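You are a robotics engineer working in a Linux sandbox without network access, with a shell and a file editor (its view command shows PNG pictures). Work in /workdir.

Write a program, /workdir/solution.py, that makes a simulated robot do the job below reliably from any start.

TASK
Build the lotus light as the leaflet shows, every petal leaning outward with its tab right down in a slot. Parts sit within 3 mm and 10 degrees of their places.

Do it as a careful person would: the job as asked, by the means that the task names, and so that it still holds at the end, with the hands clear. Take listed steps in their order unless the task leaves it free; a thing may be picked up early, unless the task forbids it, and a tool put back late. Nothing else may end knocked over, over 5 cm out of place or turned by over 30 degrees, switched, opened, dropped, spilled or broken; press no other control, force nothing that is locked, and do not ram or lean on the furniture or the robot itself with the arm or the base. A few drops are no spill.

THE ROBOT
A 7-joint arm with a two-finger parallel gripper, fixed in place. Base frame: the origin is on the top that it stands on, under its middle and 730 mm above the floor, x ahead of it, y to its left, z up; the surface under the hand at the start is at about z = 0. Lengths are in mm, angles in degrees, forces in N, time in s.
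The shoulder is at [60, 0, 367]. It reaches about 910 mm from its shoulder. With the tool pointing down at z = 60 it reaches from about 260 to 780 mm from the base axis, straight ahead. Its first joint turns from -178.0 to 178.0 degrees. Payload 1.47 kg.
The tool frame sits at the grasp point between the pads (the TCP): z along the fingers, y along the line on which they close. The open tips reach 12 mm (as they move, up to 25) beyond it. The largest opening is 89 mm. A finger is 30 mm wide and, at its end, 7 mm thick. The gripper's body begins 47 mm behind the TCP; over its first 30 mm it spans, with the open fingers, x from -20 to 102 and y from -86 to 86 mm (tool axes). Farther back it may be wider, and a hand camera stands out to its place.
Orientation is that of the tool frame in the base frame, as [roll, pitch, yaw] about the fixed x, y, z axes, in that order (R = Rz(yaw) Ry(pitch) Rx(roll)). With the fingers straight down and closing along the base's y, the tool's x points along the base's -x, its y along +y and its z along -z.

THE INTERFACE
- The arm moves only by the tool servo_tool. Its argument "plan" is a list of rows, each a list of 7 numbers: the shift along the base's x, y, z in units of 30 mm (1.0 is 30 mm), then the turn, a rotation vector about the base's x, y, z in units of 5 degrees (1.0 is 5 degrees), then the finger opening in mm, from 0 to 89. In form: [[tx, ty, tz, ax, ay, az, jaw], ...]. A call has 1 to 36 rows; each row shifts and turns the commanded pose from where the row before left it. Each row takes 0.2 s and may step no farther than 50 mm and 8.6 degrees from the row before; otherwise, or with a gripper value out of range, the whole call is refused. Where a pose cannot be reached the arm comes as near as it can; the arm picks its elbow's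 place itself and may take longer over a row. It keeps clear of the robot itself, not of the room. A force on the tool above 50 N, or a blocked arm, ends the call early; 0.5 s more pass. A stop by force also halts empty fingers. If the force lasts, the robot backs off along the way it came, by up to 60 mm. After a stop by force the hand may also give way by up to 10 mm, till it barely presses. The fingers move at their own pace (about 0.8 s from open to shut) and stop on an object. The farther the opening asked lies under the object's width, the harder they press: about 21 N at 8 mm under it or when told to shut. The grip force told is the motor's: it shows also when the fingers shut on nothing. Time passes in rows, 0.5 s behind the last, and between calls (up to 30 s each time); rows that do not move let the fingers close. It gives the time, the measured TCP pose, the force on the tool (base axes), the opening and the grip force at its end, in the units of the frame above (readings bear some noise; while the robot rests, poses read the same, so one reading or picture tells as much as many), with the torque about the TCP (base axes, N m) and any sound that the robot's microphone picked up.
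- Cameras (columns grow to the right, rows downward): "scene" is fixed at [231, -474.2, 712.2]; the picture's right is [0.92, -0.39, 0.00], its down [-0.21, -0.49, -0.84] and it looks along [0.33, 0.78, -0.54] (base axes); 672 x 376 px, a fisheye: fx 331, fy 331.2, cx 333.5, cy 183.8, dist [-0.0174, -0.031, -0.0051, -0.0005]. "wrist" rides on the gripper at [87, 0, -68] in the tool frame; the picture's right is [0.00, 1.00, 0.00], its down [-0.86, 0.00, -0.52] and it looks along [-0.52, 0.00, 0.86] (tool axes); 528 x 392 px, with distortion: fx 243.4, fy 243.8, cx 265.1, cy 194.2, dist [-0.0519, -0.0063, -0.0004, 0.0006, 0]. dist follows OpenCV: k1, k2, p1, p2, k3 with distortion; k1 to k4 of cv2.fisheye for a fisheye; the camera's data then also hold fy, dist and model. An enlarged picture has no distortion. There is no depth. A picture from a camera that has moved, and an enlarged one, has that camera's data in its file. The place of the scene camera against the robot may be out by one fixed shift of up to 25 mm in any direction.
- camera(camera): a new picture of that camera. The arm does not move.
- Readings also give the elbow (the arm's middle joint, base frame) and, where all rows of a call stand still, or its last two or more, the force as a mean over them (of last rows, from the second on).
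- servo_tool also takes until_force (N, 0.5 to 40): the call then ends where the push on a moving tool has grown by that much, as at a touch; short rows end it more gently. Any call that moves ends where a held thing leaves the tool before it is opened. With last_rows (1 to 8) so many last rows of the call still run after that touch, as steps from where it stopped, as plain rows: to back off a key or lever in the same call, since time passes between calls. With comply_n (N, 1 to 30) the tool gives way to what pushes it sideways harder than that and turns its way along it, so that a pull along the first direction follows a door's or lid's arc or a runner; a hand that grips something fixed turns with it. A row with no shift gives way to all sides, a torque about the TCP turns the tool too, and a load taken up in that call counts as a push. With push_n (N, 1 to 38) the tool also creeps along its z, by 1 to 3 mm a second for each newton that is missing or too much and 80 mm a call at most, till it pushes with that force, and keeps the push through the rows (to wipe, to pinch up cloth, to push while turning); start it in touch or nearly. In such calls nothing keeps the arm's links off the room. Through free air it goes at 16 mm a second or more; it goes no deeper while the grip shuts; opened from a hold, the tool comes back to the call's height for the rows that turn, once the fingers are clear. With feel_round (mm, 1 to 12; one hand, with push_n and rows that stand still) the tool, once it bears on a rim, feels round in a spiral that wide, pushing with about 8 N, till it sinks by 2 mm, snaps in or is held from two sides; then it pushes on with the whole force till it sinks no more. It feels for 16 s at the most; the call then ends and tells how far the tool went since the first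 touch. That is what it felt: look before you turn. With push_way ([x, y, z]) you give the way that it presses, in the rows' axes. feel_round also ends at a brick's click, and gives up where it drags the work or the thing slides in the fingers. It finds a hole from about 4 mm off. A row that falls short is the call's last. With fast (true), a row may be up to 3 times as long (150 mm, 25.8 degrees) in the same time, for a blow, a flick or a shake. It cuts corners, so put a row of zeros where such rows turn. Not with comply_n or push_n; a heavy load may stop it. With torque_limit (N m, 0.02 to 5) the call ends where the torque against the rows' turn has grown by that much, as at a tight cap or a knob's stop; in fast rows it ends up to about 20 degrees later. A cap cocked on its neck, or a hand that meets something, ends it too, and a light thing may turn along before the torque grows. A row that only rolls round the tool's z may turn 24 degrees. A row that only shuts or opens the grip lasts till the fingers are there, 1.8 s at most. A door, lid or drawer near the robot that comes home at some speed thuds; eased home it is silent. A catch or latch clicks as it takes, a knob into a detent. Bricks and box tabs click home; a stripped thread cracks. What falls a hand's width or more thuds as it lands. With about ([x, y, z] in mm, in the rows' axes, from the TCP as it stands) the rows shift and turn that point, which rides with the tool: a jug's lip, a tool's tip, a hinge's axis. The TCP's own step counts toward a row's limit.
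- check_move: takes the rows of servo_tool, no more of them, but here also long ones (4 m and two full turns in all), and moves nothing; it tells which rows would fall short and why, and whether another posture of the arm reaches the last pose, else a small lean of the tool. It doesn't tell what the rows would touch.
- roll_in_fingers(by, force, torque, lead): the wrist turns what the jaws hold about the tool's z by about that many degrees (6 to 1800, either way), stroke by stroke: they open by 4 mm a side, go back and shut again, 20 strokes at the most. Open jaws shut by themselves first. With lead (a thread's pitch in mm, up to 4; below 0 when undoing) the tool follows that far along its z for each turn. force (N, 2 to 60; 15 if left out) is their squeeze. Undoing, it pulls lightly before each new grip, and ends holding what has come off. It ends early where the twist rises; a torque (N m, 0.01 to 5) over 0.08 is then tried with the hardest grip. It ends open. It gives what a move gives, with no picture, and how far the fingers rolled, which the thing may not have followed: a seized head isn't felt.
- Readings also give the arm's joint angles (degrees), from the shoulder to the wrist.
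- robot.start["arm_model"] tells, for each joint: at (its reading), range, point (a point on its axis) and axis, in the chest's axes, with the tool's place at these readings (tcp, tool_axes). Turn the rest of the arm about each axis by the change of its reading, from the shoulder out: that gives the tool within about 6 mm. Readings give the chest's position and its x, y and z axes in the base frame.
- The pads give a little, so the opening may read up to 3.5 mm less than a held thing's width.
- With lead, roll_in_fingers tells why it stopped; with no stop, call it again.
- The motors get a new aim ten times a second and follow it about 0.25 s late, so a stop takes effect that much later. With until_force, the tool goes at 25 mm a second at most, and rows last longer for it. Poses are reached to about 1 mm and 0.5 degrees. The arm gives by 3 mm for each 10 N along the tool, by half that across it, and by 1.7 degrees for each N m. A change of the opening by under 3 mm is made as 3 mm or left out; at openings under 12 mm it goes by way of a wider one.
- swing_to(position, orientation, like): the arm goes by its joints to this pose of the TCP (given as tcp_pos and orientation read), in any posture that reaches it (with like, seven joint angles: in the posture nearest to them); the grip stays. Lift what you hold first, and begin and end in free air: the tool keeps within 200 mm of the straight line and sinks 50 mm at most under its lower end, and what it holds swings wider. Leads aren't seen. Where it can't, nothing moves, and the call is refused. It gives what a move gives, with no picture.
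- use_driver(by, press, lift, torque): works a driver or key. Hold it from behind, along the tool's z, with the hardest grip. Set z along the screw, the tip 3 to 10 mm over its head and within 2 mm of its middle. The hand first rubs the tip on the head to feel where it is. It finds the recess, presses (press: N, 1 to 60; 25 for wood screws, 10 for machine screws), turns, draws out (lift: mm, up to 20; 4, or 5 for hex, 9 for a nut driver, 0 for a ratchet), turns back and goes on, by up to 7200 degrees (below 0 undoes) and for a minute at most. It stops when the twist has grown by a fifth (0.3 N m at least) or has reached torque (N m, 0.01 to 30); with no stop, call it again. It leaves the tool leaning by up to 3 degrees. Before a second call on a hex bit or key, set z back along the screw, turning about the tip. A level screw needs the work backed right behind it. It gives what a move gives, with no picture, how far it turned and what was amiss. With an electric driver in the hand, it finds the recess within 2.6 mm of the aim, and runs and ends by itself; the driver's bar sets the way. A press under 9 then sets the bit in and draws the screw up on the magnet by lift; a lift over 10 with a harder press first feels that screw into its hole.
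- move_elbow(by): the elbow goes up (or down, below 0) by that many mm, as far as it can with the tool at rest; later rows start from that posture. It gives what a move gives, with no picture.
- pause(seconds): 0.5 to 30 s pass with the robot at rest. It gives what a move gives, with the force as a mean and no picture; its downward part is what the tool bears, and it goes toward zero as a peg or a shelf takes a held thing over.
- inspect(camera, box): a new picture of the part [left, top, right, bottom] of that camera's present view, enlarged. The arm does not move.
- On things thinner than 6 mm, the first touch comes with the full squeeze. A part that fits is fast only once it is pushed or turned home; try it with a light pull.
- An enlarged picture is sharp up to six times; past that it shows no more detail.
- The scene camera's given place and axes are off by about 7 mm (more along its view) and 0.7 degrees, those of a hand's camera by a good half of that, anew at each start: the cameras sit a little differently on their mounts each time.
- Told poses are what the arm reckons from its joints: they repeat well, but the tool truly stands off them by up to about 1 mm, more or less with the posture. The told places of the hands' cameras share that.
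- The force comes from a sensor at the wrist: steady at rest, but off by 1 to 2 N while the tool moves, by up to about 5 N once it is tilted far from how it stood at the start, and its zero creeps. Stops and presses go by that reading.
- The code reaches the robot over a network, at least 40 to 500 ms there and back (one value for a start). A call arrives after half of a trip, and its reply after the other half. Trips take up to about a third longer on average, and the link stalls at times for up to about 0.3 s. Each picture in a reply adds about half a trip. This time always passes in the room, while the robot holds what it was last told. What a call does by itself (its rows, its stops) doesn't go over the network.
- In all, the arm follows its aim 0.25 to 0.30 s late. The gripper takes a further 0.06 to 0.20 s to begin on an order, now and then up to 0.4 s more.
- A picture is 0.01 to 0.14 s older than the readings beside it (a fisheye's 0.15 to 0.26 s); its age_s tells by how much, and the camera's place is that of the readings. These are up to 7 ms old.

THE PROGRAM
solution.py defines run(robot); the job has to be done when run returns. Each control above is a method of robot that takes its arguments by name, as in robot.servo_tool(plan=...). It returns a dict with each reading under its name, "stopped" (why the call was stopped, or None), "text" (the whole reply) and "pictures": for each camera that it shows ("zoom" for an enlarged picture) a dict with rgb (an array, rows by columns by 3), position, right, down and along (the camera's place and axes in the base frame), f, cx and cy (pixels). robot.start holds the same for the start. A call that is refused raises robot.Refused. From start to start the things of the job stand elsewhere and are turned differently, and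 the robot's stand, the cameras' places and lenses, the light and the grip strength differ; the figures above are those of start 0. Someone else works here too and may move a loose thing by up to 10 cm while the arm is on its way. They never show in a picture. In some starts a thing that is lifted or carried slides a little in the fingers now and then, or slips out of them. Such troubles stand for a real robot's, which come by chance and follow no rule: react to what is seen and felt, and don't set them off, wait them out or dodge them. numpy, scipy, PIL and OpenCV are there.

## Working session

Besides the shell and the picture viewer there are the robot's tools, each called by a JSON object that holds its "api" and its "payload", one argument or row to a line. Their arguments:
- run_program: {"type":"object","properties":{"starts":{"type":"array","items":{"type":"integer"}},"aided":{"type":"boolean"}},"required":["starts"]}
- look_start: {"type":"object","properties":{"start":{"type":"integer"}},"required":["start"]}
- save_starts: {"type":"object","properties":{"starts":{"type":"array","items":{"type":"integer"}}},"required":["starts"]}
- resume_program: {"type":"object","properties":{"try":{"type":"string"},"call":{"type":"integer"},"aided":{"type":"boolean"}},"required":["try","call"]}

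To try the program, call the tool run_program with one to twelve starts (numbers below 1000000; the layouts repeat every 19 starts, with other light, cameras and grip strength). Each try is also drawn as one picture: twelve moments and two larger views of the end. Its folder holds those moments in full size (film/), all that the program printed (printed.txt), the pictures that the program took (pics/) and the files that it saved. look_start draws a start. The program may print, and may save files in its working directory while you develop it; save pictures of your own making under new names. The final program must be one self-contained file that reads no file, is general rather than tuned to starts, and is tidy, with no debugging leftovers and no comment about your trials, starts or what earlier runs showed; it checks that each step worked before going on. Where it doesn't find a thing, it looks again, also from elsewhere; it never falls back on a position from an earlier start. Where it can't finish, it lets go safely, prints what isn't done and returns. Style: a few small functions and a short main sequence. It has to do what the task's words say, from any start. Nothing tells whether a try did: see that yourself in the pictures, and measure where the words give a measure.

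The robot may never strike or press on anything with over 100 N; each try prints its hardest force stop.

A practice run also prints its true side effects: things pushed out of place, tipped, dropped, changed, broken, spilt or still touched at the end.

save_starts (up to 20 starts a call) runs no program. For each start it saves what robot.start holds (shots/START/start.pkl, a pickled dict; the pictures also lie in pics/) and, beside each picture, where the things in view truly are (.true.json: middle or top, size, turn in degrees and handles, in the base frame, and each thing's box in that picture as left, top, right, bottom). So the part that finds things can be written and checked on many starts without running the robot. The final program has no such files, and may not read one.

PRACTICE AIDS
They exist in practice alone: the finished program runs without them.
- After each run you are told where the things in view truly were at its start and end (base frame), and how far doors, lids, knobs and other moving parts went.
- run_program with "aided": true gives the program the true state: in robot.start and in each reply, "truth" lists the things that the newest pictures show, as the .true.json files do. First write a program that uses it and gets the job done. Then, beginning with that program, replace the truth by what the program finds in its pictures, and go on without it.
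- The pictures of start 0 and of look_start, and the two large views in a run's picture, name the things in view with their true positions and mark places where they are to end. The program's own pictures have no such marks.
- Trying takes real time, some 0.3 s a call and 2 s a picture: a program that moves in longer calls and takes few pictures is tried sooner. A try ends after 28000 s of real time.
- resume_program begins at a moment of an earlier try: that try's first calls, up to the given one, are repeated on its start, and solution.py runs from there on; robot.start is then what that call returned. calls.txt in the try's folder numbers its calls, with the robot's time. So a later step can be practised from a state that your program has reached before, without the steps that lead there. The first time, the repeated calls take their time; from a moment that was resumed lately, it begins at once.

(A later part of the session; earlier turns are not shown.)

```bash
cd /workdir; cat src/c_vision.py src/d_arm.py
```

```text
# ---------------------------------------------------------------- pictures and model matching

REACHES = (4, 3, 2, 1.2, 0.8, 0.6)


class Eye:
    """What is learnt about the wrist camera: its mount and its colour cast."""

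    def __init__(self, picture, tcp):
        self.mount = pose(camera_axes(picture).T @ (picture['position'] - np.array(tcp)))
        self.f, self.middle = picture['f'], np.array([picture['cx'], picture['cy']])
        self.size, self.grey = np.array(picture['rgb'].shape[1::-1]), np.zeros(2)


def camera_axes(picture):
    return Rotation.from_matrix(np.c_[picture['right'], picture['down'], picture['along']]).as_matrix()


class View:
    """One undistorted picture with its camera."""

    def __init__(self, picture, hand, width, eye):
        self.rgb, self.hand, self.width, self.eye = picture['rgb'].astype(np.float32), hand, width, eye
        self.told = pose(hand[:3, 3], camera_axes(picture))
        self.f, self.middle = picture['f'], np.array([picture['cx'], picture['cy']])
        self.size = np.array(self.rgb.shape[1::-1])

    @property
    def pose(self):
        return self.told @ self.eye.mount

    def project(self, points):
        local = placed(inv(self.pose), points)
        return local[..., :2] * self.f / np.maximum(local[..., 2:], 1) + self.middle

    @cached_property
    def chroma(self):
        level = np.log(cv2.GaussianBlur(self.rgb, (0, 0), 1.0) + 3)
        return level[..., [0, 2]] - level[..., 1:2]

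    @cached_property
    def contrast(self):
        mix = np.float32([[0.3, 0.5, 0.2], [1.5, -1.5, 0], [0, -1.5, 1.5]])
        return cv2.GaussianBlur(self.rgb, (0, 0), 0.8) @ mix.T

    @cached_property
    def clear(self):
        """1 where the fingers are not in the picture."""
        mask = np.ones(self.rgb.shape[:2], np.float32)
        for low, high in finger_boxes(self.width):
            corners = self.project(placed(self.hand, grid(*zip(low - 1, high + 1))))
            cv2.fillConvexPoly(mask, cv2.convexHull(np.int32(corners.clip(-9999, 9999))), 0)
        return mask

    @cached_property
    def colours(self):
        """How well each pixel fits each material (0 to 1, a half if unknown), by hue against the board's."""
        red, blue = np.moveaxis(self.chroma - self.eye.grey.astype(np.float32), -1, 0)
        level = self.contrast[..., 0]
        lit = ramp(level, 35, 55)
        pale = lit * ramp(np.abs(red + 0.005 - 0.15 * blue), 0.065, 0.035)
        maps = dict(pink=lit * ramp(red, 0.12, 0.22) * ramp(blue, -0.2, -0.1),
                    white=pale * ramp(blue, -0.04, -0.08) * ramp(blue, -0.34, -0.27),
                    collar=lit * ramp(np.abs(red + 0.02), 0.11, 0.07) * ramp(np.abs(blue + 0.38), 0.19, 0.12),
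                    cream=lit * ramp(np.abs(red - 0.02), 0.08, 0.05) * ramp(np.abs(blue + 0.2), 0.12, 0.07),
                    flame=ramp(red, 0.08, 0.16) * ramp(blue, -0.5, -0.65),
                    green=ramp(red, -0.12, -0.2) * ramp(blue, -0.3, -0.42),
                    board=ramp(np.hypot(red, blue), 0.1, 0.06), any=0.5 * lit,
                    dark=ramp(level / (cv2.GaussianBlur(level, (0, 0), 12) + 1), 0.9, 0.6))
        near_flame = cv2.dilate(maps['flame'], np.ones((31, 31)))
        maps['candle'] = np.maximum(maps['cream'], maps['flame']) * (0.9 + 0.1 * near_flame)
        return {name: (0.5 + (fit - 0.5) * self.clear).astype(np.float32) for name, fit in maps.items()}


def sample(image, pixels, outside=0.0):
    flat = pixels.reshape(-1, pixels.shape[-2], 2).astype(np.float32)
    values = cv2.remap(image, flat, None, cv2.INTER_LINEAR, borderValue=(outside,) * 4)
    return values.reshape(pixels.shape[:-1] + image.shape[2:])


def match(shape, poses, views):
    """How well the probes fit at each pose: 1 at best, 0 where nothing is seen."""
    score = 0
    for view, (colour, points, weight) in product(views, shape.probes):
        seen = sample(view.colours[colour], view.project(placed(poses, points)), 0.5)
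        score = score + weight * (2 * seen.mean(-1) - 1)
    return score / len(views) / sum(abs(weight) for _, _, weight in shape.probes)


def search(shape, seeds, views, spread, keep=1, rounds=9, tries=60):
    """Climbs from each seed pose by ever smaller random steps; gives the best poses."""
    best, spread = np.array(seeds) @ pose(shape.centre), np.array(spread, float)
    for _ in range(rounds):
        steps = RANDOM.normal(size=(len(best), tries, 6)) * spread
        steps[:, 0] = 0
        poses = best[:, None] @ twist(steps)
        score = match(shape, poses @ pose(-shape.centre), views)
        order = np.argsort(-score.max(1))[:max(keep, int(0.75 * len(best)))]
        best, spread = poses[order, score.argmax(1)[order]], 0.75 * spread
    return best[:keep] @ pose(-shape.centre)


def find_edges(view, pixels, normals, colours, reach):
    """Offset along each normal of the clearest edge within reach, and how clear it is."""
    steps = np.arange(-reach - 1, reach + 1.01, 0.5)
    line = pixels[:, None] + normals[:, None] * steps[:, None]
    slope = norm(np.gradient(sample(view.contrast, line), 0.5, axis=1), axis=2)
    inside = np.zeros_like(slope)
    for colour in set(colours):
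        chosen = colours == colour
        inside[chosen] = sample(view.colours[colour], line[chosen] - 3 * normals[chosen, None])
    peak = (slope >= np.roll(slope, 1, 1)) & (slope >= np.roll(slope, -1, 1)) & (np.abs(steps) <= reach)
    merit = peak * np.sqrt(slope) * (0.4 + inside) * np.exp(-0.7 * (steps / reach) ** 2)
    at = (np.arange(len(line)), merit.argmax(1))
    near = np.maximum(slope - 0.6 * slope[at][:, None], 0) * (np.abs(steps - steps[at[1], None]) < 2)
    clear = ramp(slope[at], 1.5, 5) * peak[at] * (0.5 + 0.5 * inside[at])
    return (near * steps).sum(1) / (near.sum(1) + 1e-9), clear


def best(scored):
    return max(scored, key=lambda pair: pair[1])


def unhidden(points, eye, others):
    """Which points no other thing hides from the eye."""
    shown = np.ones(len(points), bool)
    for shape, T in others:
        local, source = placed(inv(T), points), placed(inv(T), eye)[0]
        near = norm(np.cross(unit(local - source), shape.centre - source), axis=1) < shape.radius
        if near.any():
            shown[near] &= shape.first_hit(source, local[near])[0] > 1
    return shown


def refine(shape, start, views, doubt, others=(), squeeze=1.0, reaches=REACHES):
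    """Fits the outline to edges. doubt: how far each shift, turn and the jaws' squeeze may be off.

    Gives the pose and the share of the outline that lies on an edge.
    """
    def posed(x):
        T, jaws = start @ pose(shape.centre) @ twist(x) @ pose(-shape.centre), views[0].hand[:3, 1]
        T[..., :3, :3] += (squeeze - 1 + x[..., 6, None, None]) * np.outer(jaws, jaws) @ T[..., :3, :3]
        return T

    x, doubt, quality = np.zeros(7), np.r_[doubt, 0][:7] + 1e-4, 0
    for reach in reaches:
        slopes, errors, weights = [], [], []
        for view in views:
            T, eye = posed(x), view.pose[:3, 3]
            points, sides, colours = shape.outline(placed(inv(T), eye)[0])
            scale = view.f / norm(placed(T, shape.centre) - eye)
            pixels, span = view.project(placed(T, points)), max(2, np.ceil(reach * scale))
            shown = ((pixels > span + 2) & (pixels < view.size - span - 3)).all(1)
            shown &= (sample(view.clear, pixels) > 0.5) | (norm(placed(T, points) - eye, axis=1) < 135)
            shown[shown] = unhidden(placed(T, points + 0.3 * sides)[shown], eye, others)
            if not shown.any():
                continue
            points, pixels = points[shown], pixels[shown]
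            normals = unit(view.project(placed(T, points + 0.01 * sides[shown])) - pixels)
            offset, clear = find_edges(view, pixels, normals, colours[shown], span)
            moved = view.project(placed(posed(x + 1e-3 * np.eye(7)), points)) - pixels
            noise = max(0.6, span / 4)
            slopes.append((moved * normals).sum(-1).T / 1e-3 / noise)
            errors.append(offset / noise)
            weights.append(clear)
        if not slopes:
            return start, 0
        J, error, weight = (np.concatenate(column) for column in (slopes, errors, weights))
        step = np.zeros(7)
        for _ in range(6):
            w = 0.25 * weight / (1 + (error - J @ step) ** 2)
            step = np.linalg.solve((J.T * w) @ J + np.diag(doubt ** -2), (J.T * w) @ error - x / doubt ** 2)
        x, quality = x + step, np.mean(weight / (1 + (error - J @ step) ** 2 / 2))
    return start @ pose(shape.centre) @ twist(x) @ pose(-shape.centre), quality


# ---------------------------------------------------------------- the arm and the room

DOWN = turn('y', 180)
HOVER = 190


class Trouble(Exception):
    """A step could not be done."""


def fingertip(width):
    """How far the fingertips reach beyond the TCP."""
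    return np.sqrt(55 ** 2 - (width / 2 - 8.9) ** 2) - 30


def finger_boxes(width):
    tip, y = fingertip(width), width / 2
    one = np.array([[[-15.5, y, tip - 41], [15.5, y + 7, tip]], [[-8, y, tip - 41], [8, y + 13, tip - 9.5]],
                    [[-14, y, tip - 62], [14, y + 24, tip - 28]]])
    other = one * [1, -1, 1]
    return np.r_[one, np.sort(other, axis=1)]


def hand_boxes(width):
    y = width / 2 + 45
    return np.r_[finger_boxes(width), [[[-26, -y, -95], [26, y, -44]], [[-42, -60, -170], [42, 60, -70]],
                                       [[-61, -20, -130], [-28, 20, -80]], [[30, -30, -112], [117, 30, -62]]]]


def hand_points(width):
    """Points on the hand's surface, closest together at the fingertips."""
    counts = [(9, 3, 7), (5, 3, 5), (3, 2, 2)] * 2 + [(3, 5, 3)] * 4
    return np.concatenate([grid(*map(np.linspace, low, high, count))
                           for (low, high), count in zip(hand_boxes(width), counts)])


def solid(T, low, high, is_round=False):
    low, high = np.array(low, float), np.array(high, float)
    return inv(T @ pose((low + high) / 2)), (high - low) / 2, is_round


def hand_solids(width):
    return [solid(shift(), *box) for box in hand_boxes(width)]


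def distance(points, solids):
    """Distance of each point from the nearest of some boxes and upright cylinders."""
    nearest = np.full(points.shape[:-1], np.inf)
    for inverse, half, is_round in solids:
        local = np.abs(placed(inverse, points))
        if is_round:
            local[..., 0], local[..., 1] = norm(local[..., :2], axis=-1), 0
        nearest = np.minimum(nearest, (local - half).max(-1))
    return nearest


def clearance(poses, points, solids):
    """For poses close to each other: how far the points placed by each keep from the solids (12 at most)."""
    near = points[distance(placed(poses.mean(0), points), solids) < 24]
    return distance(placed(poses, near), solids).min(-1, initial=12)


TABLE = solid(shift(), (-2e3, -2e3, -500), (2e3, 2e3, 0))
MOUNT = [solid(shift(), (-170, -137, 0), (140, 218, 104)), solid(shift(-110, 175), (-50, -50, 0), (50, 50, 2e3), True)]
TRUNK = [solid(shift(60), (-75, -75, 0), (75, 75, 300), True), solid(shift(60), (-110, -110, 280), (110, 110, 450), True)]


def furniture(board, leaflet):
    """The board with its racks, the walls and, last, the leaflet."""
    racks = [((x - half, y - 11, 0), (x + half, y + 11, 22)) for x, y, half in RACKS]
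    walls = [((340, -2e3, 0), (900, 2e3, 2e3)), ((-2e3, -900, 0), (2e3, -575, 2e3))]
    return ([solid(board, *box) for box in [((-161, -401, -50), (161, 401, 6))] + racks + walls]
            + [solid(leaflet @ SLOPE, (start, -216, -260), (335, 216, margin)) for start, margin in ((130, 25), (-5, 5))])


class Arm:
    """Moves the arm and reckons its postures. Stretched upright, its joints turn about z and y by turns."""

    def __init__(self, robot):
        self.robot, self.reading, model = robot, robot.start, robot.start['arm_model']
        chest, self.limits = np.array(robot.start['chest position']), np.array(model['range']).T
        self.axes, self.points = unit(np.array(model['axis'])), np.array(model['point']) + chest
        self.tool = pose(model['tcp'] + chest, Rotation.from_matrix(np.array(model['tool_axes']).T).as_matrix())
        self.tool, self.points = (rows[0] for rows in self.forward(-np.array([model['at']])))
        self.axes = np.eye(3)[[2, 1, 2, 1, 2, 1, 2]]
        self.aim, self.opening, self.slip = self.pose, min(89, self.width), None

    @property
    def pose(self):
        rotation = Rotation.from_euler('xyz', self.reading['orientation'], degrees=True)
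        return pose(self.reading['tcp_pos'], rotation.as_matrix())

    @property
    def width(self):
        return self.reading['width']

    @property
    def joints(self):
        return np.array(self.reading['joint angles'])

    def forward(self, joints):
        """Tool poses and joint places for rows of joint angles."""
        turns = twist(np.concatenate([np.zeros(joints.shape + (3,)), joints[..., None] * self.axes], -1))
        links = pose(self.points) @ turns @ pose(-self.points)
        for i in range(1, 7):
            links[:, i] = links[:, i - 1] @ links[:, i]
        return links[:, 6] @ self.tool, placed(links, self.points[:, None])[:, :, 0]

    def inverse(self, target):
        """Joint angles for a tool pose, two rows for each step of the last joint, and which rows are real."""
        def frame(a, b):
            b = unit(b - dot(a, b) * a)
            return np.stack([a, b, np.cross(a, b)], -1)

        roll, sign = grid(np.arange(-171, 172, 3), (1, -1)).T
        shoulder, elbow, wrist, flange = self.points[[0, 3, 4, 6]]
        moved = target @ inv(self.tool) @ pose(flange) @ turn('z', -roll) @ pose(-flange)
        upper, fore, reach = elbow - shoulder, wrist - elbow, placed(moved, [wrist])[:, 0] - shoulder
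        fold = (norm(reach, axis=1) ** 2 - upper @ upper - fore @ fore) / (2 * norm(upper) * norm(fore))
        bend = np.degrees(np.arccos(fold.clip(-1, 1)) + np.arctan2(*upper[::2]) - np.arctan2(*fore[::2]))
        bent = turn('y', bend)[:, :3, :3]
        before, after = frame(unit(upper + bent @ fore), bent[..., 2]), frame(unit(reach), moved[:, :3, 1])
        square = (-dot(bent[..., 2], before[..., 0]) * dot(moved[:, :3, 1], after[..., 0])
                  / (dot(bent[..., 2], before[..., 1]) * dot(moved[:, :3, 1], after[..., 1]) + 1e-9))[:, 0]
        swivel = turn('x', sign * np.degrees(np.arccos(square.clip(-1, 1))))[:, :3, :3]
        R = after @ swivel @ inv(before)
        W, way = inv(R @ bent) @ moved[:, :3, :3], np.where(R[:, 2, 0] > 0, -1, 1)
        q = np.degrees([np.arctan2(way * R[:, 1, 2], way * R[:, 0, 2]), way * np.arccos(R[:, 2, 2].clip(-1, 1)),
                        np.arctan2(way * R[:, 2, 1], -way * R[:, 2, 0]),
                        np.arctan2(-W[:, 0, 1], W[:, 1, 1]), np.arctan2(-W[:, 2, 0], W[:, 2, 2])])
        return np.c_[q[:3].T, bend, q[3:].T, roll], (np.abs(fold) < 0.98) & (np.abs(square) < 1)

    def link_gap(self, joints, solids):
        """Least distance of the arm's links from the solids and of its wrist from its own trunk."""
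        T, places = self.forward(joints)
        chain = np.concatenate([places[:, [2, 3, 4, 6]], placed(T, [[0, 0, -170]])], 1)
        spheres = np.concatenate([chain[:, :-1] + t * np.diff(chain, axis=1) for t in (0, 0.33, 0.67)], 1)
        return np.minimum(distance(spheres, solids).min(1) - 60, distance(chain[:, 2:], TRUNK).min(1) - 40)

    def postures(self, path, solids, spare=3, near=(), pull=0.1):
        """Postures for the last pose of a short path, from which all of it can be followed; easy ones first.

        spare: so many degrees are left in each joint, and so many millimetres round each link.
        near, pull: postures to keep close to, and how much that matters.
        """
        cost, before = 0, None
        for target in path:
            joints, real = self.inverse(target)
            room = np.c_[joints - self.limits[0], self.limits[1] - joints, np.zeros(len(joints))]
            real &= (room[:, :-1] > spare).all(1) & np.isfinite(cost)
            if before is not None:
                real &= np.abs(joints - before)[:, 3:].max(1) < 35
            if not real.any():
                return []
            room[real, -1] = self.link_gap(joints[real], solids)
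            _, lift, swivel, _, twirl, wrist, _ = np.abs(joints).T
            strain = (swivel * (0.2 + lift / 60) + 0.3 * np.minimum(twirl, 70) + 4 * np.maximum(0, 25 - wrist)
                      + 0.2 * (np.maximum(0, 25 - room) ** 2).sum(1))
            cost, before = np.where(real & (room[:, -1] > spare), np.maximum(cost, strain), np.inf), joints
        if len(near):
            cost += pull * np.min([apart(joints, other) for other in near], axis=0)
        chosen = []
        for q in joints[cost.argsort()[:np.isfinite(cost).sum()]]:
            if all(np.abs(q - other)[4:].max() > 35 for other in chosen):
                chosen.append(q)
        return chosen

    def rows(self, poses):
        """The rows of a plan that leads the tool from pose to pose."""
        return np.c_[np.diff(poses[:, :3, 3], axis=0) / 30, rotation_vector(poses[1:] @ inv(poses[:-1])) / 5,
                     np.full(len(poses) - 1, self.opening)].tolist()

    def note(self, reading, target):
        """Keeps the outcome of a move, and the place where a held thing seemed to slip."""
        self.reading = reading
        self.aim = self.pose if reading['stopped'] else target.copy()
        if self.slipped:
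            self.slip = self.pose[:3, 3]

    @property
    def slipped(self):
        return 'left the tool' in (self.reading['stopped'] or '')

    def move(self, target, opening=None, step=45, **guard):
        """Goes straight to the target; tells whether it got there."""
        self.opening = self.opening if opening is None else float(opening)
        for _ in range(3):
            count = max(norm((target - self.aim)[:3, 3]) / step, norm(rotation_vector(target @ inv(self.aim))) / 8)
            plan = self.rows(straight(self.aim, target, min(int(count) + 1, 36)))
            self.note(self.robot.servo_tool(plan=plan, **guard), target)
            self.aim[:3, 3] += 0.4 * (self.pose - self.aim)[:3, 3]
            if not self.slipped:
                break
        return norm((self.pose - target)[:3, 3]) < 2.5

    def grip(self, opening):
        self.move(self.aim, opening)

    def settle(self):
        """Waits till the fingers have come to rest; a springy part makes them hunt for a while."""
        widths = [self.width]
        while len(widths) < 3 or np.ptp(widths[-3:]) > 0.6 and len(widths) < 12:
            self.reading = self.robot.pause(seconds=0.5)
            widths.append(self.width)

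    def load(self):
        """The downward force on the tool at rest."""
        self.reading = self.robot.pause(seconds=0.7)
        return -self.reading['mean force'][2]

    def can_reach(self, *targets):
        """Whether the arm, from its present posture, can go straight to each of the targets in turn."""
        rows = [self.rows(straight(*ends, 12)) for ends in zip((self.aim, *targets), targets)]
        return 'fall short' not in self.robot.check_move(plan=sum(rows, []))['text']

    def swing(self, joints):
        """Goes by the joints to a posture; tells whether the robot took the order."""
        target = self.forward(joints[None])[0][0]
        angles = Rotation.from_matrix(target[:3, :3]).as_euler('xyz', degrees=True)
        try:
            self.note(self.robot.swing_to(position=target[:3, 3].tolist(), orientation=angles.tolist(),
                                          like=joints.tolist()), target)
        except self.robot.Refused:
            return False
        if norm((self.pose - target)[:3, 3]) > 20 and not self.slipped:
            raise Trouble('the arm was stopped on its way')
        return not self.slipped

    def glide(self, start, goal):
        """Goes evenly in all joints from posture to posture, by swings short enough to keep to that path."""
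        way = np.abs(goal - start).max()
        if way > 90 or not self.swing(goal):
            if way < 10:
                raise Trouble('the arm did not get to its next place')
            self.glide(start, (start + goal) / 2)
            self.glide((start + goal) / 2, goal)

    def travel(self, goal, solids, load):
        """Goes to a posture by the shortest of some routes that keeps clear of the solids."""
        def drawn_in(joints, shoulder):
            wrist = self.forward(joints[None])[1][0, 4] - self.points[0]
            return np.r_[np.degrees(np.arctan2(wrist[1], wrist[0])), shoulder, 0, 135, joints[4:]]

        def gap(stops):
            joints = np.concatenate([np.linspace(a, b, 25) for a, b in zip(stops, stops[1:])])
            tool = placed(self.forward(joints)[0], points)
            return min(self.link_gap(joints, solids).min(), distance(tool, solids + TRUNK).min())

        start, points = self.joints, np.r_[hand_points(self.width)[::3], load]
        routes = [[start, goal]]
        for shoulder in (-10, -30, -50):
            first, last = drawn_in(start, shoulder), drawn_in(goal, shoulder)
            routes += [[start, *stops, goal] for stops in ([(first + last) / 2], [first], [last], [first, last])]
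        routes.sort(key=lambda stops: np.abs(np.diff(stops, axis=0)).max(1).sum() + 20 * len(stops))
        at_ends = min(gap([start, start]), gap([goal, goal]))
        for margin in (min(25, at_ends - 2), min(5, at_ends - 5)):
            for stops in routes:
                if gap(stops) > margin:
                    for leg in zip(stops, stops[1:]):
                        self.glide(*leg)
                    return
        raise Trouble('the arm found no way to its next place')


def apart(joints, others):
    """How far two postures differ; the hand's own roll hardly counts."""
    return np.abs(joints - others) @ [1, 1, 1, 1, 1, 1, 0.2]


def straight(start, end, count):
    """Evenly spaced poses from one pose to another."""
    steps = twist(np.linspace(0, np.r_[(end - start)[:3, 3], rotation_vector(end @ inv(start))], count + 1))
    return pose(start[:3, 3] + steps[:, :3, 3], steps[:, :3, :3] @ start[:3, :3])


def raised(T, height):
    return pose(np.multiply.outer(height, (0, 0, 1))) @ T


def hovering(T):
    return raised(T, max(HOVER - T[2, 3], 0))


def lean(hand):
    return np.degrees(np.arccos(np.clip(-hand[2, 2], -1, 1)))
```

```bash
cd /workdir; cat src/e_job.py src/f_plan.py
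```

```text
# ---------------------------------------------------------------- looking

class Bench:
    """What is known of the workplace, and the looks that keep it up to date."""

    def __init__(self, robot):
        self.arm = Arm(robot)
        self.eye = Eye(robot.start['pictures']['wrist'], robot.start['tcp_pos'])
        self.fixed, self.loose, self.seated = [TABLE] + MOUNT, [], []
        self.board = self.leaflet = self.base = self.held = self.hold = self.last_fit = self.focus = None
        self.searched, self.disturbed, self.tried, self.setbacks, self.fumbles = [], [], [], 0, 0

    def solids(self):
        if self.base is None:
            return self.fixed
        return [solid(self.base, (-65, -65, -20), (65, 65, 0), True),
                solid(self.base, (-85, -85, -20), (85, 85, -14), True)] + self.fixed

    def things(self, but=None):
        """Each known part with its pose."""
        return ([thing for thing in self.loose if thing is not but]
                + [(part, self.base @ seat @ part.settled) for part, seat in self.seated])

    def free_seats(self, part, T):
        """Poses of the empty seats that no other part lies over; those far from the robot first."""
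        def is_free(goal):
            taken = any(norm((goal - self.base @ seat)[:3, 3]) < 5 for _, seat in self.seated)
            return not taken and strays.query(placed(raised(goal, np.array([0, 15, 30])), part.cloud))[0].min() > 3

        strays = KDTree(surfaces(thing for thing in self.loose if thing[1] is not T))
        goals = sorted(self.base @ np.array(SEATS[part]), key=lambda goal: norm(rotation_vector(inv(T) @ goal)))
        return sorted(filter(is_free, goals), key=lambda goal: -round(norm(goal[:2, 3])))

    def gap(self, hands, width, but=None):
        """Least room round the hand on its way straight down to each of some nearby poses."""
        points, boxes = hand_points(width), hand_solids(width)
        near = surfaces(thing for thing in self.things(but) if norm((thing[1] - hands[0])[:2, 3]) < 230)
        gap = np.full(len(hands), np.inf)
        for height in (0, 10, 22, 36, 60):
            if gap.max() > -2:
                above = raised(hands, height)
                gap = np.min([gap, clearance(above, points, self.solids() + TRUNK), clearance(inv(above), near, boxes)], 0)
        return gap

    def postures(self, hand, *terms):
        """Postures above this pose from which the hand can go straight down to it."""
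        top = hovering(hand)
        return self.arm.postures([hand, pose((hand + top)[:3, 3] / 2, hand[:3, :3]), top], self.solids(), *terms)

    def travel(self, joints):
        """Rises clear of the parts, then swings to a posture."""
        if self.arm.pose[2, 3] < HOVER - 5:
            self.arm.move(hovering(self.arm.aim))
        load = placed(self.held[1], self.held[0].cloud[::20]) if self.held else np.zeros((0, 3))
        self.arm.travel(joints, self.solids() + [solid(shift(), (-2e3, -2e3, 0), (2e3, 2e3, 95))], load)

    def lifted(self, hand, toward):
        """This pose, raised till the hand and its load clear what stands on the way toward a point."""
        way, (part, in_hand) = np.linspace(hand[:2, 3], toward[:2], 12), self.held
        tops = [placed(T, kind.cloud)[:, 2].max() for kind, T in self.things() if norm(way - T[:2, 3], axis=1).min() < 90]
        lowest = placed(hand, np.r_[placed(in_hand, part.cloud), hand_points(self.arm.width)])[:, 2].min()
        return raised(hand, max(0, max(tops + [self.base[2, 3]]) + 11 - lowest))

    def skim(self, hand):
        """Carries the held part low and straight to a place above this pose, if it need hardly be turned."""
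        arm = self.arm
        path = [self.lifted(arm.aim, hand[:3, 3]), self.lifted(hand, arm.aim[:3, 3])]
        if norm(rotation_vector(inv(hand) @ arm.aim)) > 25 or not arm.can_reach(*path, hand):
            return False
        return all(arm.move(stop, step=25) for stop in path)

    def approach(self, hand, near):
        """Goes to a place above this pose, in a posture near one of some; tells whether it can go down from there."""
        for joints in self.postures(hand, 3, near, 0.4)[:3]:
            with suppress(Trouble):
                self.travel(joints)
                if self.arm.can_reach(hand):
                    return True
        return False

    def photo(self, point, radius):
        """An enlarged picture of what lies within a radius of a point."""
        eye, hand = self.eye, self.arm.pose
        local = placed(inv(hand @ self.camera_in_hand), point)[0]
        half = eye.size / 2 * np.clip(2 * eye.f * radius / norm(local) / eye.size[1], 1 / 6, 1)
        middle = np.clip(local[:2] / local[2] * eye.f + eye.middle, half, eye.size - half)
        reply = self.arm.robot.inspect(camera='wrist', box=np.r_[middle - half, middle + half].tolist())
        return View(reply['pictures']['zoom'], hand, self.arm.width, eye)

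    @cached_property
    def camera_in_hand(self):
        start = self.arm.robot.start
        rotation = Rotation.from_euler('xyz', start['orientation'], degrees=True).as_matrix()
        picture = start['pictures']['wrist']
        return inv(pose(start['tcp_pos'], rotation)) @ pose(picture['position'], camera_axes(picture))

    def look(self, point, radius, away, headings, count, leans=(15, 0, 30, -15)):
        """Pictures of a point from the first few headings that the arm can take."""
        views, taken = [], []
        ray = self.camera_in_hand[:3, 3] + away * np.array([-0.26, 0, 0.966])
        for heading, lean in product(headings, leans):
            if len(views) == count or any(abs((heading - other + 180) % 360 - 180) < 40 for other in taken):
                continue
            hand = pose(point) @ turn('z', heading) @ turn('y', -lean) @ DOWN @ pose(-ray)
            postures = self.gap(hand[None], 60)[0] > 10 and self.arm.postures([hand], self.solids(), 8, [self.arm.joints])
            if postures:
                with suppress(Trouble):
                    self.travel(postures[0])
                    views.append(self.photo(point, radius))
                    taken.append(heading)
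        return views

    def find_workplace(self):
        """Finds the base, the board and the leaflet, and learns the camera's errors."""
        self.arm.grip(20)
        views = []
        for headings in ((-55, 0, 55), (-85, -28, 28, 85)):
            for heading in headings:
                self.travel(np.array([heading, -29, 0, 127, 0, 72, 0], float))
                views.append(self.photo(placed(self.arm.pose @ self.camera_in_hand, [0, 0, 400])[0], 400))
            self.eye.grey = board_hue(views)
            self.base = find_base(views)
            if self.base is not None:
                break
        else:
            raise Trouble('the lotus base was not found')
        self.map_room(views)
        self.calibrate()
        self.map_room(views)

    def map_room(self, views):
        x, y = self.base[:2, 3]
        seeds = [shift(x, y) @ turn('z', yaw) @ shift(35) for yaw in range(-90, 90, 6)]
        board = search(BOARD, seeds, views, (25, 25, 0, 0, 0, 3), rounds=14)[0]
        self.board = board @ turn('z', 180 * (board[:2, 0] @ board[:2, 3] < 0))
        seeds = [self.board @ shift(175, y) for y in range(-150, 151, 25)]
        leaflet = search(LEAFLET, seeds, views, (10, 12, 0, 0, 0, 1.5))[0]
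        self.leaflet = refine(LEAFLET, leaflet, views, (5, 5, 0, 0, 0, 1), reaches=(8, 5, 3, 2))[0]
        self.track_board(views, (10, 10, 0, 0, 0, 2))

    def track_board(self, views, doubt=(2, 2, 0, 0, 0, 0.3)):
        self.board = refine(BOARD, self.board, views, doubt, reaches=(10, 6, 4, 2))[0]
        self.fixed = [TABLE] + MOUNT + furniture(self.board, self.leaflet)

    def calibrate(self):
        """Finds the camera's true mount and the base's pose from looks round the base."""
        centre = self.base[:3, 3]
        headings = np.degrees(np.arctan2(centre[1], centre[0])) + np.array([-140, -65, 65, 140, 180, 100, -100, 20, -20])
        views = self.look(centre, 80, 250, headings, 4, leans=(12, 0, -12))
        views += self.look(centre, 80, 250, headings[::-1], 2, leans=(-14, 28))
        fits = []
        for view in views:
            seeds = fits[:1] and [fits[0][1]] or [self.base @ turn('z', yaw) for yaw in range(0, 72, 6)]
            T = search(BASE, seeds, [view], (4, 4, 2, 0, 0, 2))[0]
            T, quality = refine(BASE, T, [view], (5, 5, 5, 1, 1, 3))
            if quality > 0.5:
                fits.append((view, T))
        if len(fits) < 3:
            raise Trouble('the slots of the base could not be made out')
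        marks, mount, base = BASE.edges[0][::7], self.eye.mount, fits[0][1]
        base = shift(*base[:2, 3], 26) @ turn('z', rotation_vector(base)[2])
        pixels = [view.project(placed(T, marks)) for view, T in fits]

        def misfit(x):
            self.eye.mount, self.base = mount @ twist(x[:6]), base @ shift(*x[6:9]) @ turn('z', x[9])
            errors = [view.project(placed(self.base, marks)) - seen for (view, _), seen in zip(fits, pixels)]
            return np.r_[np.ravel(errors) / 2, x[:6] / [5, 5, 5, 1, 1, 1], x[8] / 0.1]
        self.cal = misfit(least_squares(misfit, np.zeros(10), diff_step=None, x_scale=[1, 1, 1, .2, .2, .2, 1, 1, 1, 1]).x)

    def survey(self, spot):
        """Looks at the table round a spot and notes what lies there."""
        spot, facing = np.r_[spot[:2], 25], rotation_vector(self.board)[2] - 90
        views = self.look(spot, 185, 400, facing + np.array([-55, 0, 55, -95, 95, -135, 135, 180]), 3)
        self.loose = [(part, T) for part, T in self.loose if norm(T[:2, 3] - spot[:2]) > 170]
        self.searched.append(spot)
        if len(views) < 2:
            return
        self.track_board(views)
        if norm(spot - self.base[:3, 3]) < 60:
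            self.review(views)
        cloud = spot + grid(range(-230, 231, 7), range(-230, 231, 7), range(-16, 45, 15))
        cloud = cloud[(distance(cloud, self.solids()) > 0) & (placed(inv(self.board), cloud)[:, 1] < 590)]
        for part in (PINK, WHITE, LIGHT)[:2 if any(kind is LIGHT for kind, _ in self.seated) else 3]:
            known = self.things() + [(LEAFLET, self.leaflet)]
            self.loose += [(part, T) for T in detect(part, views, cloud, known, self.solids()[:-1])]
        DEBUG('survey', spot, [[p.name, inv(self.board) @ T] for p, T in self.loose])

    def review(self, views):
        """Finds the base anew, and which of its seats are properly filled."""
        if not self.track_base(views):
            flower, around = Flower(self.seated), grid(range(-120, 121, 15), range(-120, 121, 15), [0])
            seeds = np.concatenate([pose(around) @ self.base @ turn('z', yaw) for yaw in range(-36, 36, 9)])
            seeds = search(flower, seeds[np.argsort(-match(flower, seeds, views))[:8]], views, (6, 6, 0, 0, 0, 4), 3)
            T, quality = best(refine(flower, T, views, (5, 5, 0.5, 0, 0, 4)) for T in seeds)
            DEBUG('  found base', inv(self.base) @ T, quality)
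            if quality < 0.4:
                raise Trouble('the lotus base was lost from view')
            self.base = T
        seats = [(LIGHT, SEATS[LIGHT][0])] + [(part, seat) for part in (PINK, WHITE) for seat in SEATS[part]]
        self.seated = [(part, seat) for part, seat in seats if match(part, self.base @ seat, views) > 0.2]
        for view in views:  # each view is brought in line with the flower as a whole
            T, quality = refine(Flower(self.seated), self.base, [view], (2, 2, 2, 0.3, 0.3, 1), self.loose)
            if quality > 0.5:
                view.told = self.base @ inv(T) @ view.told
        self.seated = [(part, seat) for part, seat in self.seated if self.sits(part, seat, views)]

    def track_base(self, views):
        """Corrects the base's pose by its own edges, else by those of its parts; tells whether it was seen."""
        held = [(self.held[0], self.arm.pose @ self.held[1])] if self.held else []
        for shape, others in ((BASE, self.things()), (Flower(self.seated), self.loose)):
            T, quality = refine(shape, self.base, views, (1.5, 1.5, 0.4, 0.1, 0.1, 1), others + held)
            DEBUG('  base', inv(self.base) @ T, quality)
            if quality > 0.55:
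                self.base = T
                return True
        return False

    def sits(self, part, seat, views):
        """Whether the pictures show a part right down in its seat."""
        home = self.base @ seat @ part.settled
        others = [(BASE, self.base)] + [(kind, T) for kind, T in self.things() if norm((T - home)[:3, 3]) > 5]
        fits = [refine(part, raised(home, height), views, (0.7, 0.7, 2, 2, 3, 2), others) for height in (0, 5)]
        T, quality = best(fits)
        off = inv(home) @ T
        DEBUG('  sits', part.name, off, quality)
        return quality > 0.45 and norm(off[:3, 3]) < 2.2 and norm(rotation_vector(off)) < 7

    def measure_held(self, view=None):
        """Corrects where the held part is in the hand, without a view by a close look; tells whether it was seen.

        A petal narrows to the fingers' opening, so its width in the picture tells how far away it is.
        The light in the hand's shadow varies, so a fit is judged against the one before.
        """
        (part, before), hand, width = self.held, self.arm.pose, self.arm.width
        squeeze = min(1, (width + part.give + slant(before) / 75) / part.width) if part.soft else 1
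        others = [(BASE, self.base)] + self.things()

        def fit(start, doubt=(5, 1, 5, 4, 8, 4, 0.003), reaches=REACHES):
            T, quality = refine(part, start, [view], doubt, others, squeeze, reaches)
            x, y, z = placed(inv(hand) @ T, part.centre)[0]
            return T, quality * (abs(x) < 22 and abs(y) < 3.5 and z < fingertip(width) + 3)

        if view:
            fits = [fit(hand @ before, (0.7, 0.7, 0.7, 2, 4, 2, 0.015), REACHES[first:]) for first in (0, 3)]
            if best(fits)[1] < 0.7:
                fits.append(fit(fit(hand @ before)[0]))
        else:
            view, self.last_fit = self.photo(placed(hand @ before, (0, 0, 10))[0], 42), 0.65
            seeds = [hand @ before @ pivot(part, angle) for angle in range(-48, 49, 8)]
            fits = map(fit, [*seeds, *search(part, seeds, [view], (5, 0.3, 5, 3, 6, 3), keep=5)])
            fits = [fit(fit(T)[0]) for T, _ in sorted(fits, key=lambda pair: -pair[1])[:3]]
        T, quality = best(fits)
        DEBUG('  held', inv(hand @ before) @ T, quality, self.arm.width, self.arm.reading['finger_force'])
        if quality < part.clearness * np.clip(self.last_fit, 0.5, 0.8):
            return False
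        self.held, self.last_fit = (part, inv(hand) @ T), quality
        return True


def surfaces(things):
    """Points all over some parts; never none, as the origin is among them."""
    return np.concatenate([np.zeros((1, 3))] + [placed(T, part.cloud) for part, T in things])


def slant(in_hand):
    """By what angle a part's foot is turned from the fingers' direction toward the camera."""
    return np.degrees(np.arctan2(-in_hand[0, 2], -in_hand[2, 2]))


def pivot(part, angle):
    """A turn of a part about the line between the points where it is held."""
    return pose(part.centre) @ turn('y', angle) @ pose(-part.centre)


def board_hue(views):
    """The hue of the dark board, which is the darkest of the table round the robot."""
    table = grid(range(150, 650, 10), range(-600, 600, 10), [6])
    table = table[(norm(table, axis=1) < 650) & (distance(table, MOUNT) > 70)]
    samples = np.concatenate([sample(np.dstack([view.chroma, view.contrast[..., 0], view.clear]), view.project(table))
                              for view in views])
    samples = samples[samples[:, 3] > 0.99]
    return np.median(samples[samples[:, 2] < np.percentile(samples[:, 2], 25), :2], axis=0)


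def find_base(views):
    places = pose(grid(range(100, 750, 15), range(-650, 650, 15), [26]))
    T = search(BASE, places[np.argsort(-match(BASE, places, views))[:5]], views, (8, 8, 0, 0, 0, 20))[0]
    return T if max(match(BASE, T, [view]) for view in views) > 0.5 else None


def detect(part, views, cloud, known, solids):
    """Poses of the parts of one kind that stand out at these candidate points."""
    def blot(shape, T):
        for view in views:
            outline = cv2.convexHull(np.int32(view.project(placed(T, shape.cloud)).clip(-9999, 9999)))
            cv2.fillConvexPoly(view.colours[part.colour], outline, 0.5)

    def buried(T):
        """How deep the part would be in the solids; the tab of an upright one may be in a slot."""
        body = part.cloud[(part.cloud[:, 2] > -0.1) | (T[2, 2] < 0.9)]
        return -distance(placed(T, body), solids).min()

    def fit(start):
        T, quality = refine(part, start, views, (5, 5, 5, 10, 10, 10), others)
        apart = all(norm(placed(T, part.centre) - placed(U, kind.centre)) > 12 for kind, U in others)
        return T, quality * (apart and -40 < buried(T) < 5 + part.sunk - part.tab)

    for shape, T in known:
        blot(shape, T)
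    found = []
    for _ in range(14):
        heat = np.array([sample(cv2.blur(v.colours[part.colour], (9, 9)), v.project(cloud), 0.5) for v in views])
        heat = heat.mean(0) + heat.min(0)
        if heat.max() < 1.25:
            break
        peak = cloud[heat.argmax()]
        cloud = cloud[norm(cloud - peak, axis=1) > 20]
        seeds = [pose(peak) @ attitude @ pose(-part.centre) for attitude in part.attitudes]
        others = known + [(part, T) for T in found]
        seeds = search(part, seeds, views, (7, 7, 7, 10, 10, 10), keep=3, rounds=11)
        if match(part, seeds[0], views) < 0.25:
            continue
        fits = [fit(T) for T in seeds]
        for change in 2 * part.lookalikes:
            fits.append(fit(best(fits)[0] @ pose(part.centre) @ change @ pose(-part.centre)))
        T, quality = best(fits)
        DEBUG('detect', part.name, peak, T, [q for _, q in fits], match(part, T, views), buried(T))
        if quality > 0.5 and match(part, T, views) > 0.25:
            found.append(raised(T, buried(T) if 0 < buried(T) < 5 else 0))
            blot(part, T)
    return found


# ---------------------------------------------------------------- choosing a grasp

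PAD_SPOTS = grid((-12, -8.5, -5, 0, 6), (3, 4.5, 6, 9))

# A way to take a part: how the hand stands to the hold, its exact pose on the part, and postures to set it down in.
Plan = namedtuple('Plan', 'thing hold stance grasp onward')


def alike(T, U):
    return norm((T - U)[:3, 3]) < 8 and norm(rotation_vector(inv(T) @ U)) < 13


def plans(bench, thing, goals, options, slack):
    """Grasps not yet tried that leave the hand room where a part lies and at one of the goals, with their merits.

    options: (cost, hold, turn of the hand about the hold) to choose from.
    slack: by so much the fingers may cut into their usual margin where the part lies.
    """
    def worth(gap):
        return np.where(gap > 0.6, 0.35 * np.log(gap.clip(0.6, 4)), -np.inf)

    (part, T), (side, depth), ranked = thing, PAD_SPOTS.T, []
    firmness = np.log(depth) + 0.5 * np.log(np.minimum(15.5 - np.abs(side), 9))
    for cost, hold, attitude in options:
        hand = hold.frame @ attitude @ DOWN
        within_lean = [goal for goal in goals if lean(goal @ hand) < 76]
        if within_lean and lean(T @ hand) < 63 and not any(alike(T @ hand, other) for other in bench.tried):
            tilting = (lean(T @ hand) / 50) ** 2 + (max(0, min(lean(goal @ hand) for goal in goals) - 35) / 40) ** 2
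            ranked.append((cost + hold.cost + tilting, hold, hand, within_lean))
    for cost, hold, hand, within_lean in sorted(ranked, key=lambda option: option[0]):
        grasps = hand @ pose(np.c_[-side, 0 * side, depth - fingertip(hold.width)])
        fits = clearance(inv(grasps), part.cloud, hand_solids(hold.width + 1.5)) > -slack
        merit = np.where(fits, firmness - cost, -np.inf)
        if fits.any():
            merit += worth(bench.gap(T @ grasps, hold.opening, thing) + slack)
            merit[bench.gap(T @ grasps, hold.opening) + slack < 0.6] = -np.inf
        if np.isinf(merit.max()) or not bench.postures(T @ grasps[merit.argmax()], 7):
            continue
        for goal in within_lean:
            total = merit + worth(bench.gap(goal @ grasps, 0.9 * hold.width, thing))
            grasp = grasps[total.argmax()]
            onward = np.isfinite(total.max()) and bench.postures(goal @ grasp, 10)[:2]
            taking = onward and bench.postures(T @ grasp, 5, onward, 0.4)
            if taking:
                yield Plan(thing, hold, hand, grasp, onward), total.max() - apart(taking[0], onward).min() / 600
                break


def plans_to_seat(bench, thing, slack=0):
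    """Grasps that let the camera watch the part go into its seat."""
    part = thing[0]
    options = [(((angle + 5) / 32) ** 2, part.holds[0], spin @ turn('y', -angle))
               for spin, angle in product(part.spins, part.leans)]
    return plans(bench, thing, bench.free_seats(*thing), options, slack)


def plans_in_order(bench, thing, slack):
    """Plans that seat the part at once; then those that lay it down handier, by any grasp."""
    part = thing[0]
    yield plans_to_seat(bench, thing, slack)
    options = [(0, hold, spin @ turn('y', angle) @ turn('z', flip))
               for hold, spin, angle, flip in product(part.holds, part.spins, range(0, 360, 10), (0, 180))]
    for goals in resting_poses(bench, *thing):
        yield plans(bench, thing, goals, options, slack)


def resting_poses(bench, part, T):
    """Groups of poses just above free places on the board: the part comes to lie handy, or else as it is now."""
    def above(place, attitude):
        goal = place @ attitude @ pose(-part.centre)
        return raised(goal, 9 - placed(goal, part.cloud)[:, 2].min())

    def free(spot):
        taken = [placed(U, kind.centre)[0] for kind, U in bench.things() if U is not T]
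        return (all(norm(other - spot) > 85 for other in taken) and norm(spot - bench.base[:3, 3]) > 170
                and distance(spot + ring(50, 10), bench.solids()).min() > 0)

    def drawback(spot):
        tried = any(norm(U[:2, 3] - spot[:2]) < 45 for U in [T @ pose(part.centre), *bench.tried])
        return abs(norm(spot) - 430) + 0.3 * norm(spot - T[:3, 3]) + 100 * tried

    def handy(place):
        return any(plans_to_seat(bench, (part, raised(above(place, turn('y', part.rests[0][0])), -3))))

    spots = placed(bench.board, grid(range(-110, 111, 55), (-275, -220, -165, -110, 110, 165, 195, 250, 305), [0]))
    spots = sorted(filter(free, spots), key=drawback)
    places = [pose(spot) @ turn('z', np.degrees(np.arctan2(spot[1], spot[0])) + yaw)
              for spot in spots[:5] for yaw in (90, -90, 135, -135)]
    places = list(islice(filter(handy, places), 4)) or places[:8]
    as_it_is = turn('z', -np.degrees(np.arctan2(-T[0, 1], T[1, 1]))) @ pose(rotation=T[:3, :3])
    return [[above(place, attitude) for attitude in group for place in places]
            for group in [turn('y', tilts) for tilts in part.rests] + [[as_it_is]]]


def choose(bench, part):
    """The plan for the next part of this kind; first those that lie on the base, then upright ones."""
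    def on_base(thing):
        return norm(placed(inv(bench.base) @ thing[1], thing[0].cloud)[:, :2], axis=1).min() < 75

    things = [thing for thing in bench.loose if thing[0] is part]
    things.sort(key=lambda thing: round(-3 * thing[1][2, 2]))
    for group in (filter(on_base, things), filterfalse(on_base, things)):
        for slack, thing in product((0, 0.8, 1.6)[bench.setbacks % 2:], group):
            bench.focus = thing[1][:3, 3]
            for found in plans_in_order(bench, thing, slack):
                if found := list(islice(found, 6)):
                    return best(found)[0]
    return None


def pushes(bench, thing):
    """Paths along which the shut fingers can sweep a lying part toward the open, the most open first."""
    def room(points):
        return np.minimum(distance(points, bench.solids()), others.query(points)[0] - 1.5)

    def is_clear(way):
        return T[2, 2] < 0.97 and room(cloud + np.linspace(way / 4, way, 10)[:, None]).min() > -3

    (part, T), others = thing, KDTree(surfaces(bench.things(thing)))
    cloud, middle = placed(T, part.cloud[::4]), placed(T, part.centre / 2)[0]
    ways = sorted(np.r_[ring(60, 0, 12), ring(30, 0, 12)], key=lambda way: -room(middle + way + ring(50, 50)).mean())
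    for way, height, tilt, side in product(filter(is_clear, ways), (2.5, 7, 14), (0, 25, 45), (90, -90)):
        lane = shift(*middle[:2], cloud[:, 2].min() + height) @ turn('z', np.degrees(np.arctan2(way[1], way[0])))
        along, across, up = placed(inv(lane), cloud).T
        rear = along[(np.abs(across) < 16) & (up > 0)].min(initial=0)
        hand = turn('z', side) @ turn('y', tilt) @ DOWN @ shift(15 * (tilt > 0), 0, -fingertip(0))
        path = lane @ pose(np.linspace((rear - 14, 0, 0), (rear - 7 + norm(way), 0, 0), 5)) @ hand
        if (not any(alike(path[0], other) for other in bench.tried) and bench.gap(path[:1], 0) > 0.6
                and all(bench.gap(stop[None], 0, thing) > 0.6 for stop in path[1:])
                and bench.postures(path[0], 5) and bench.postures(path[-1], 5)):
            yield path
```

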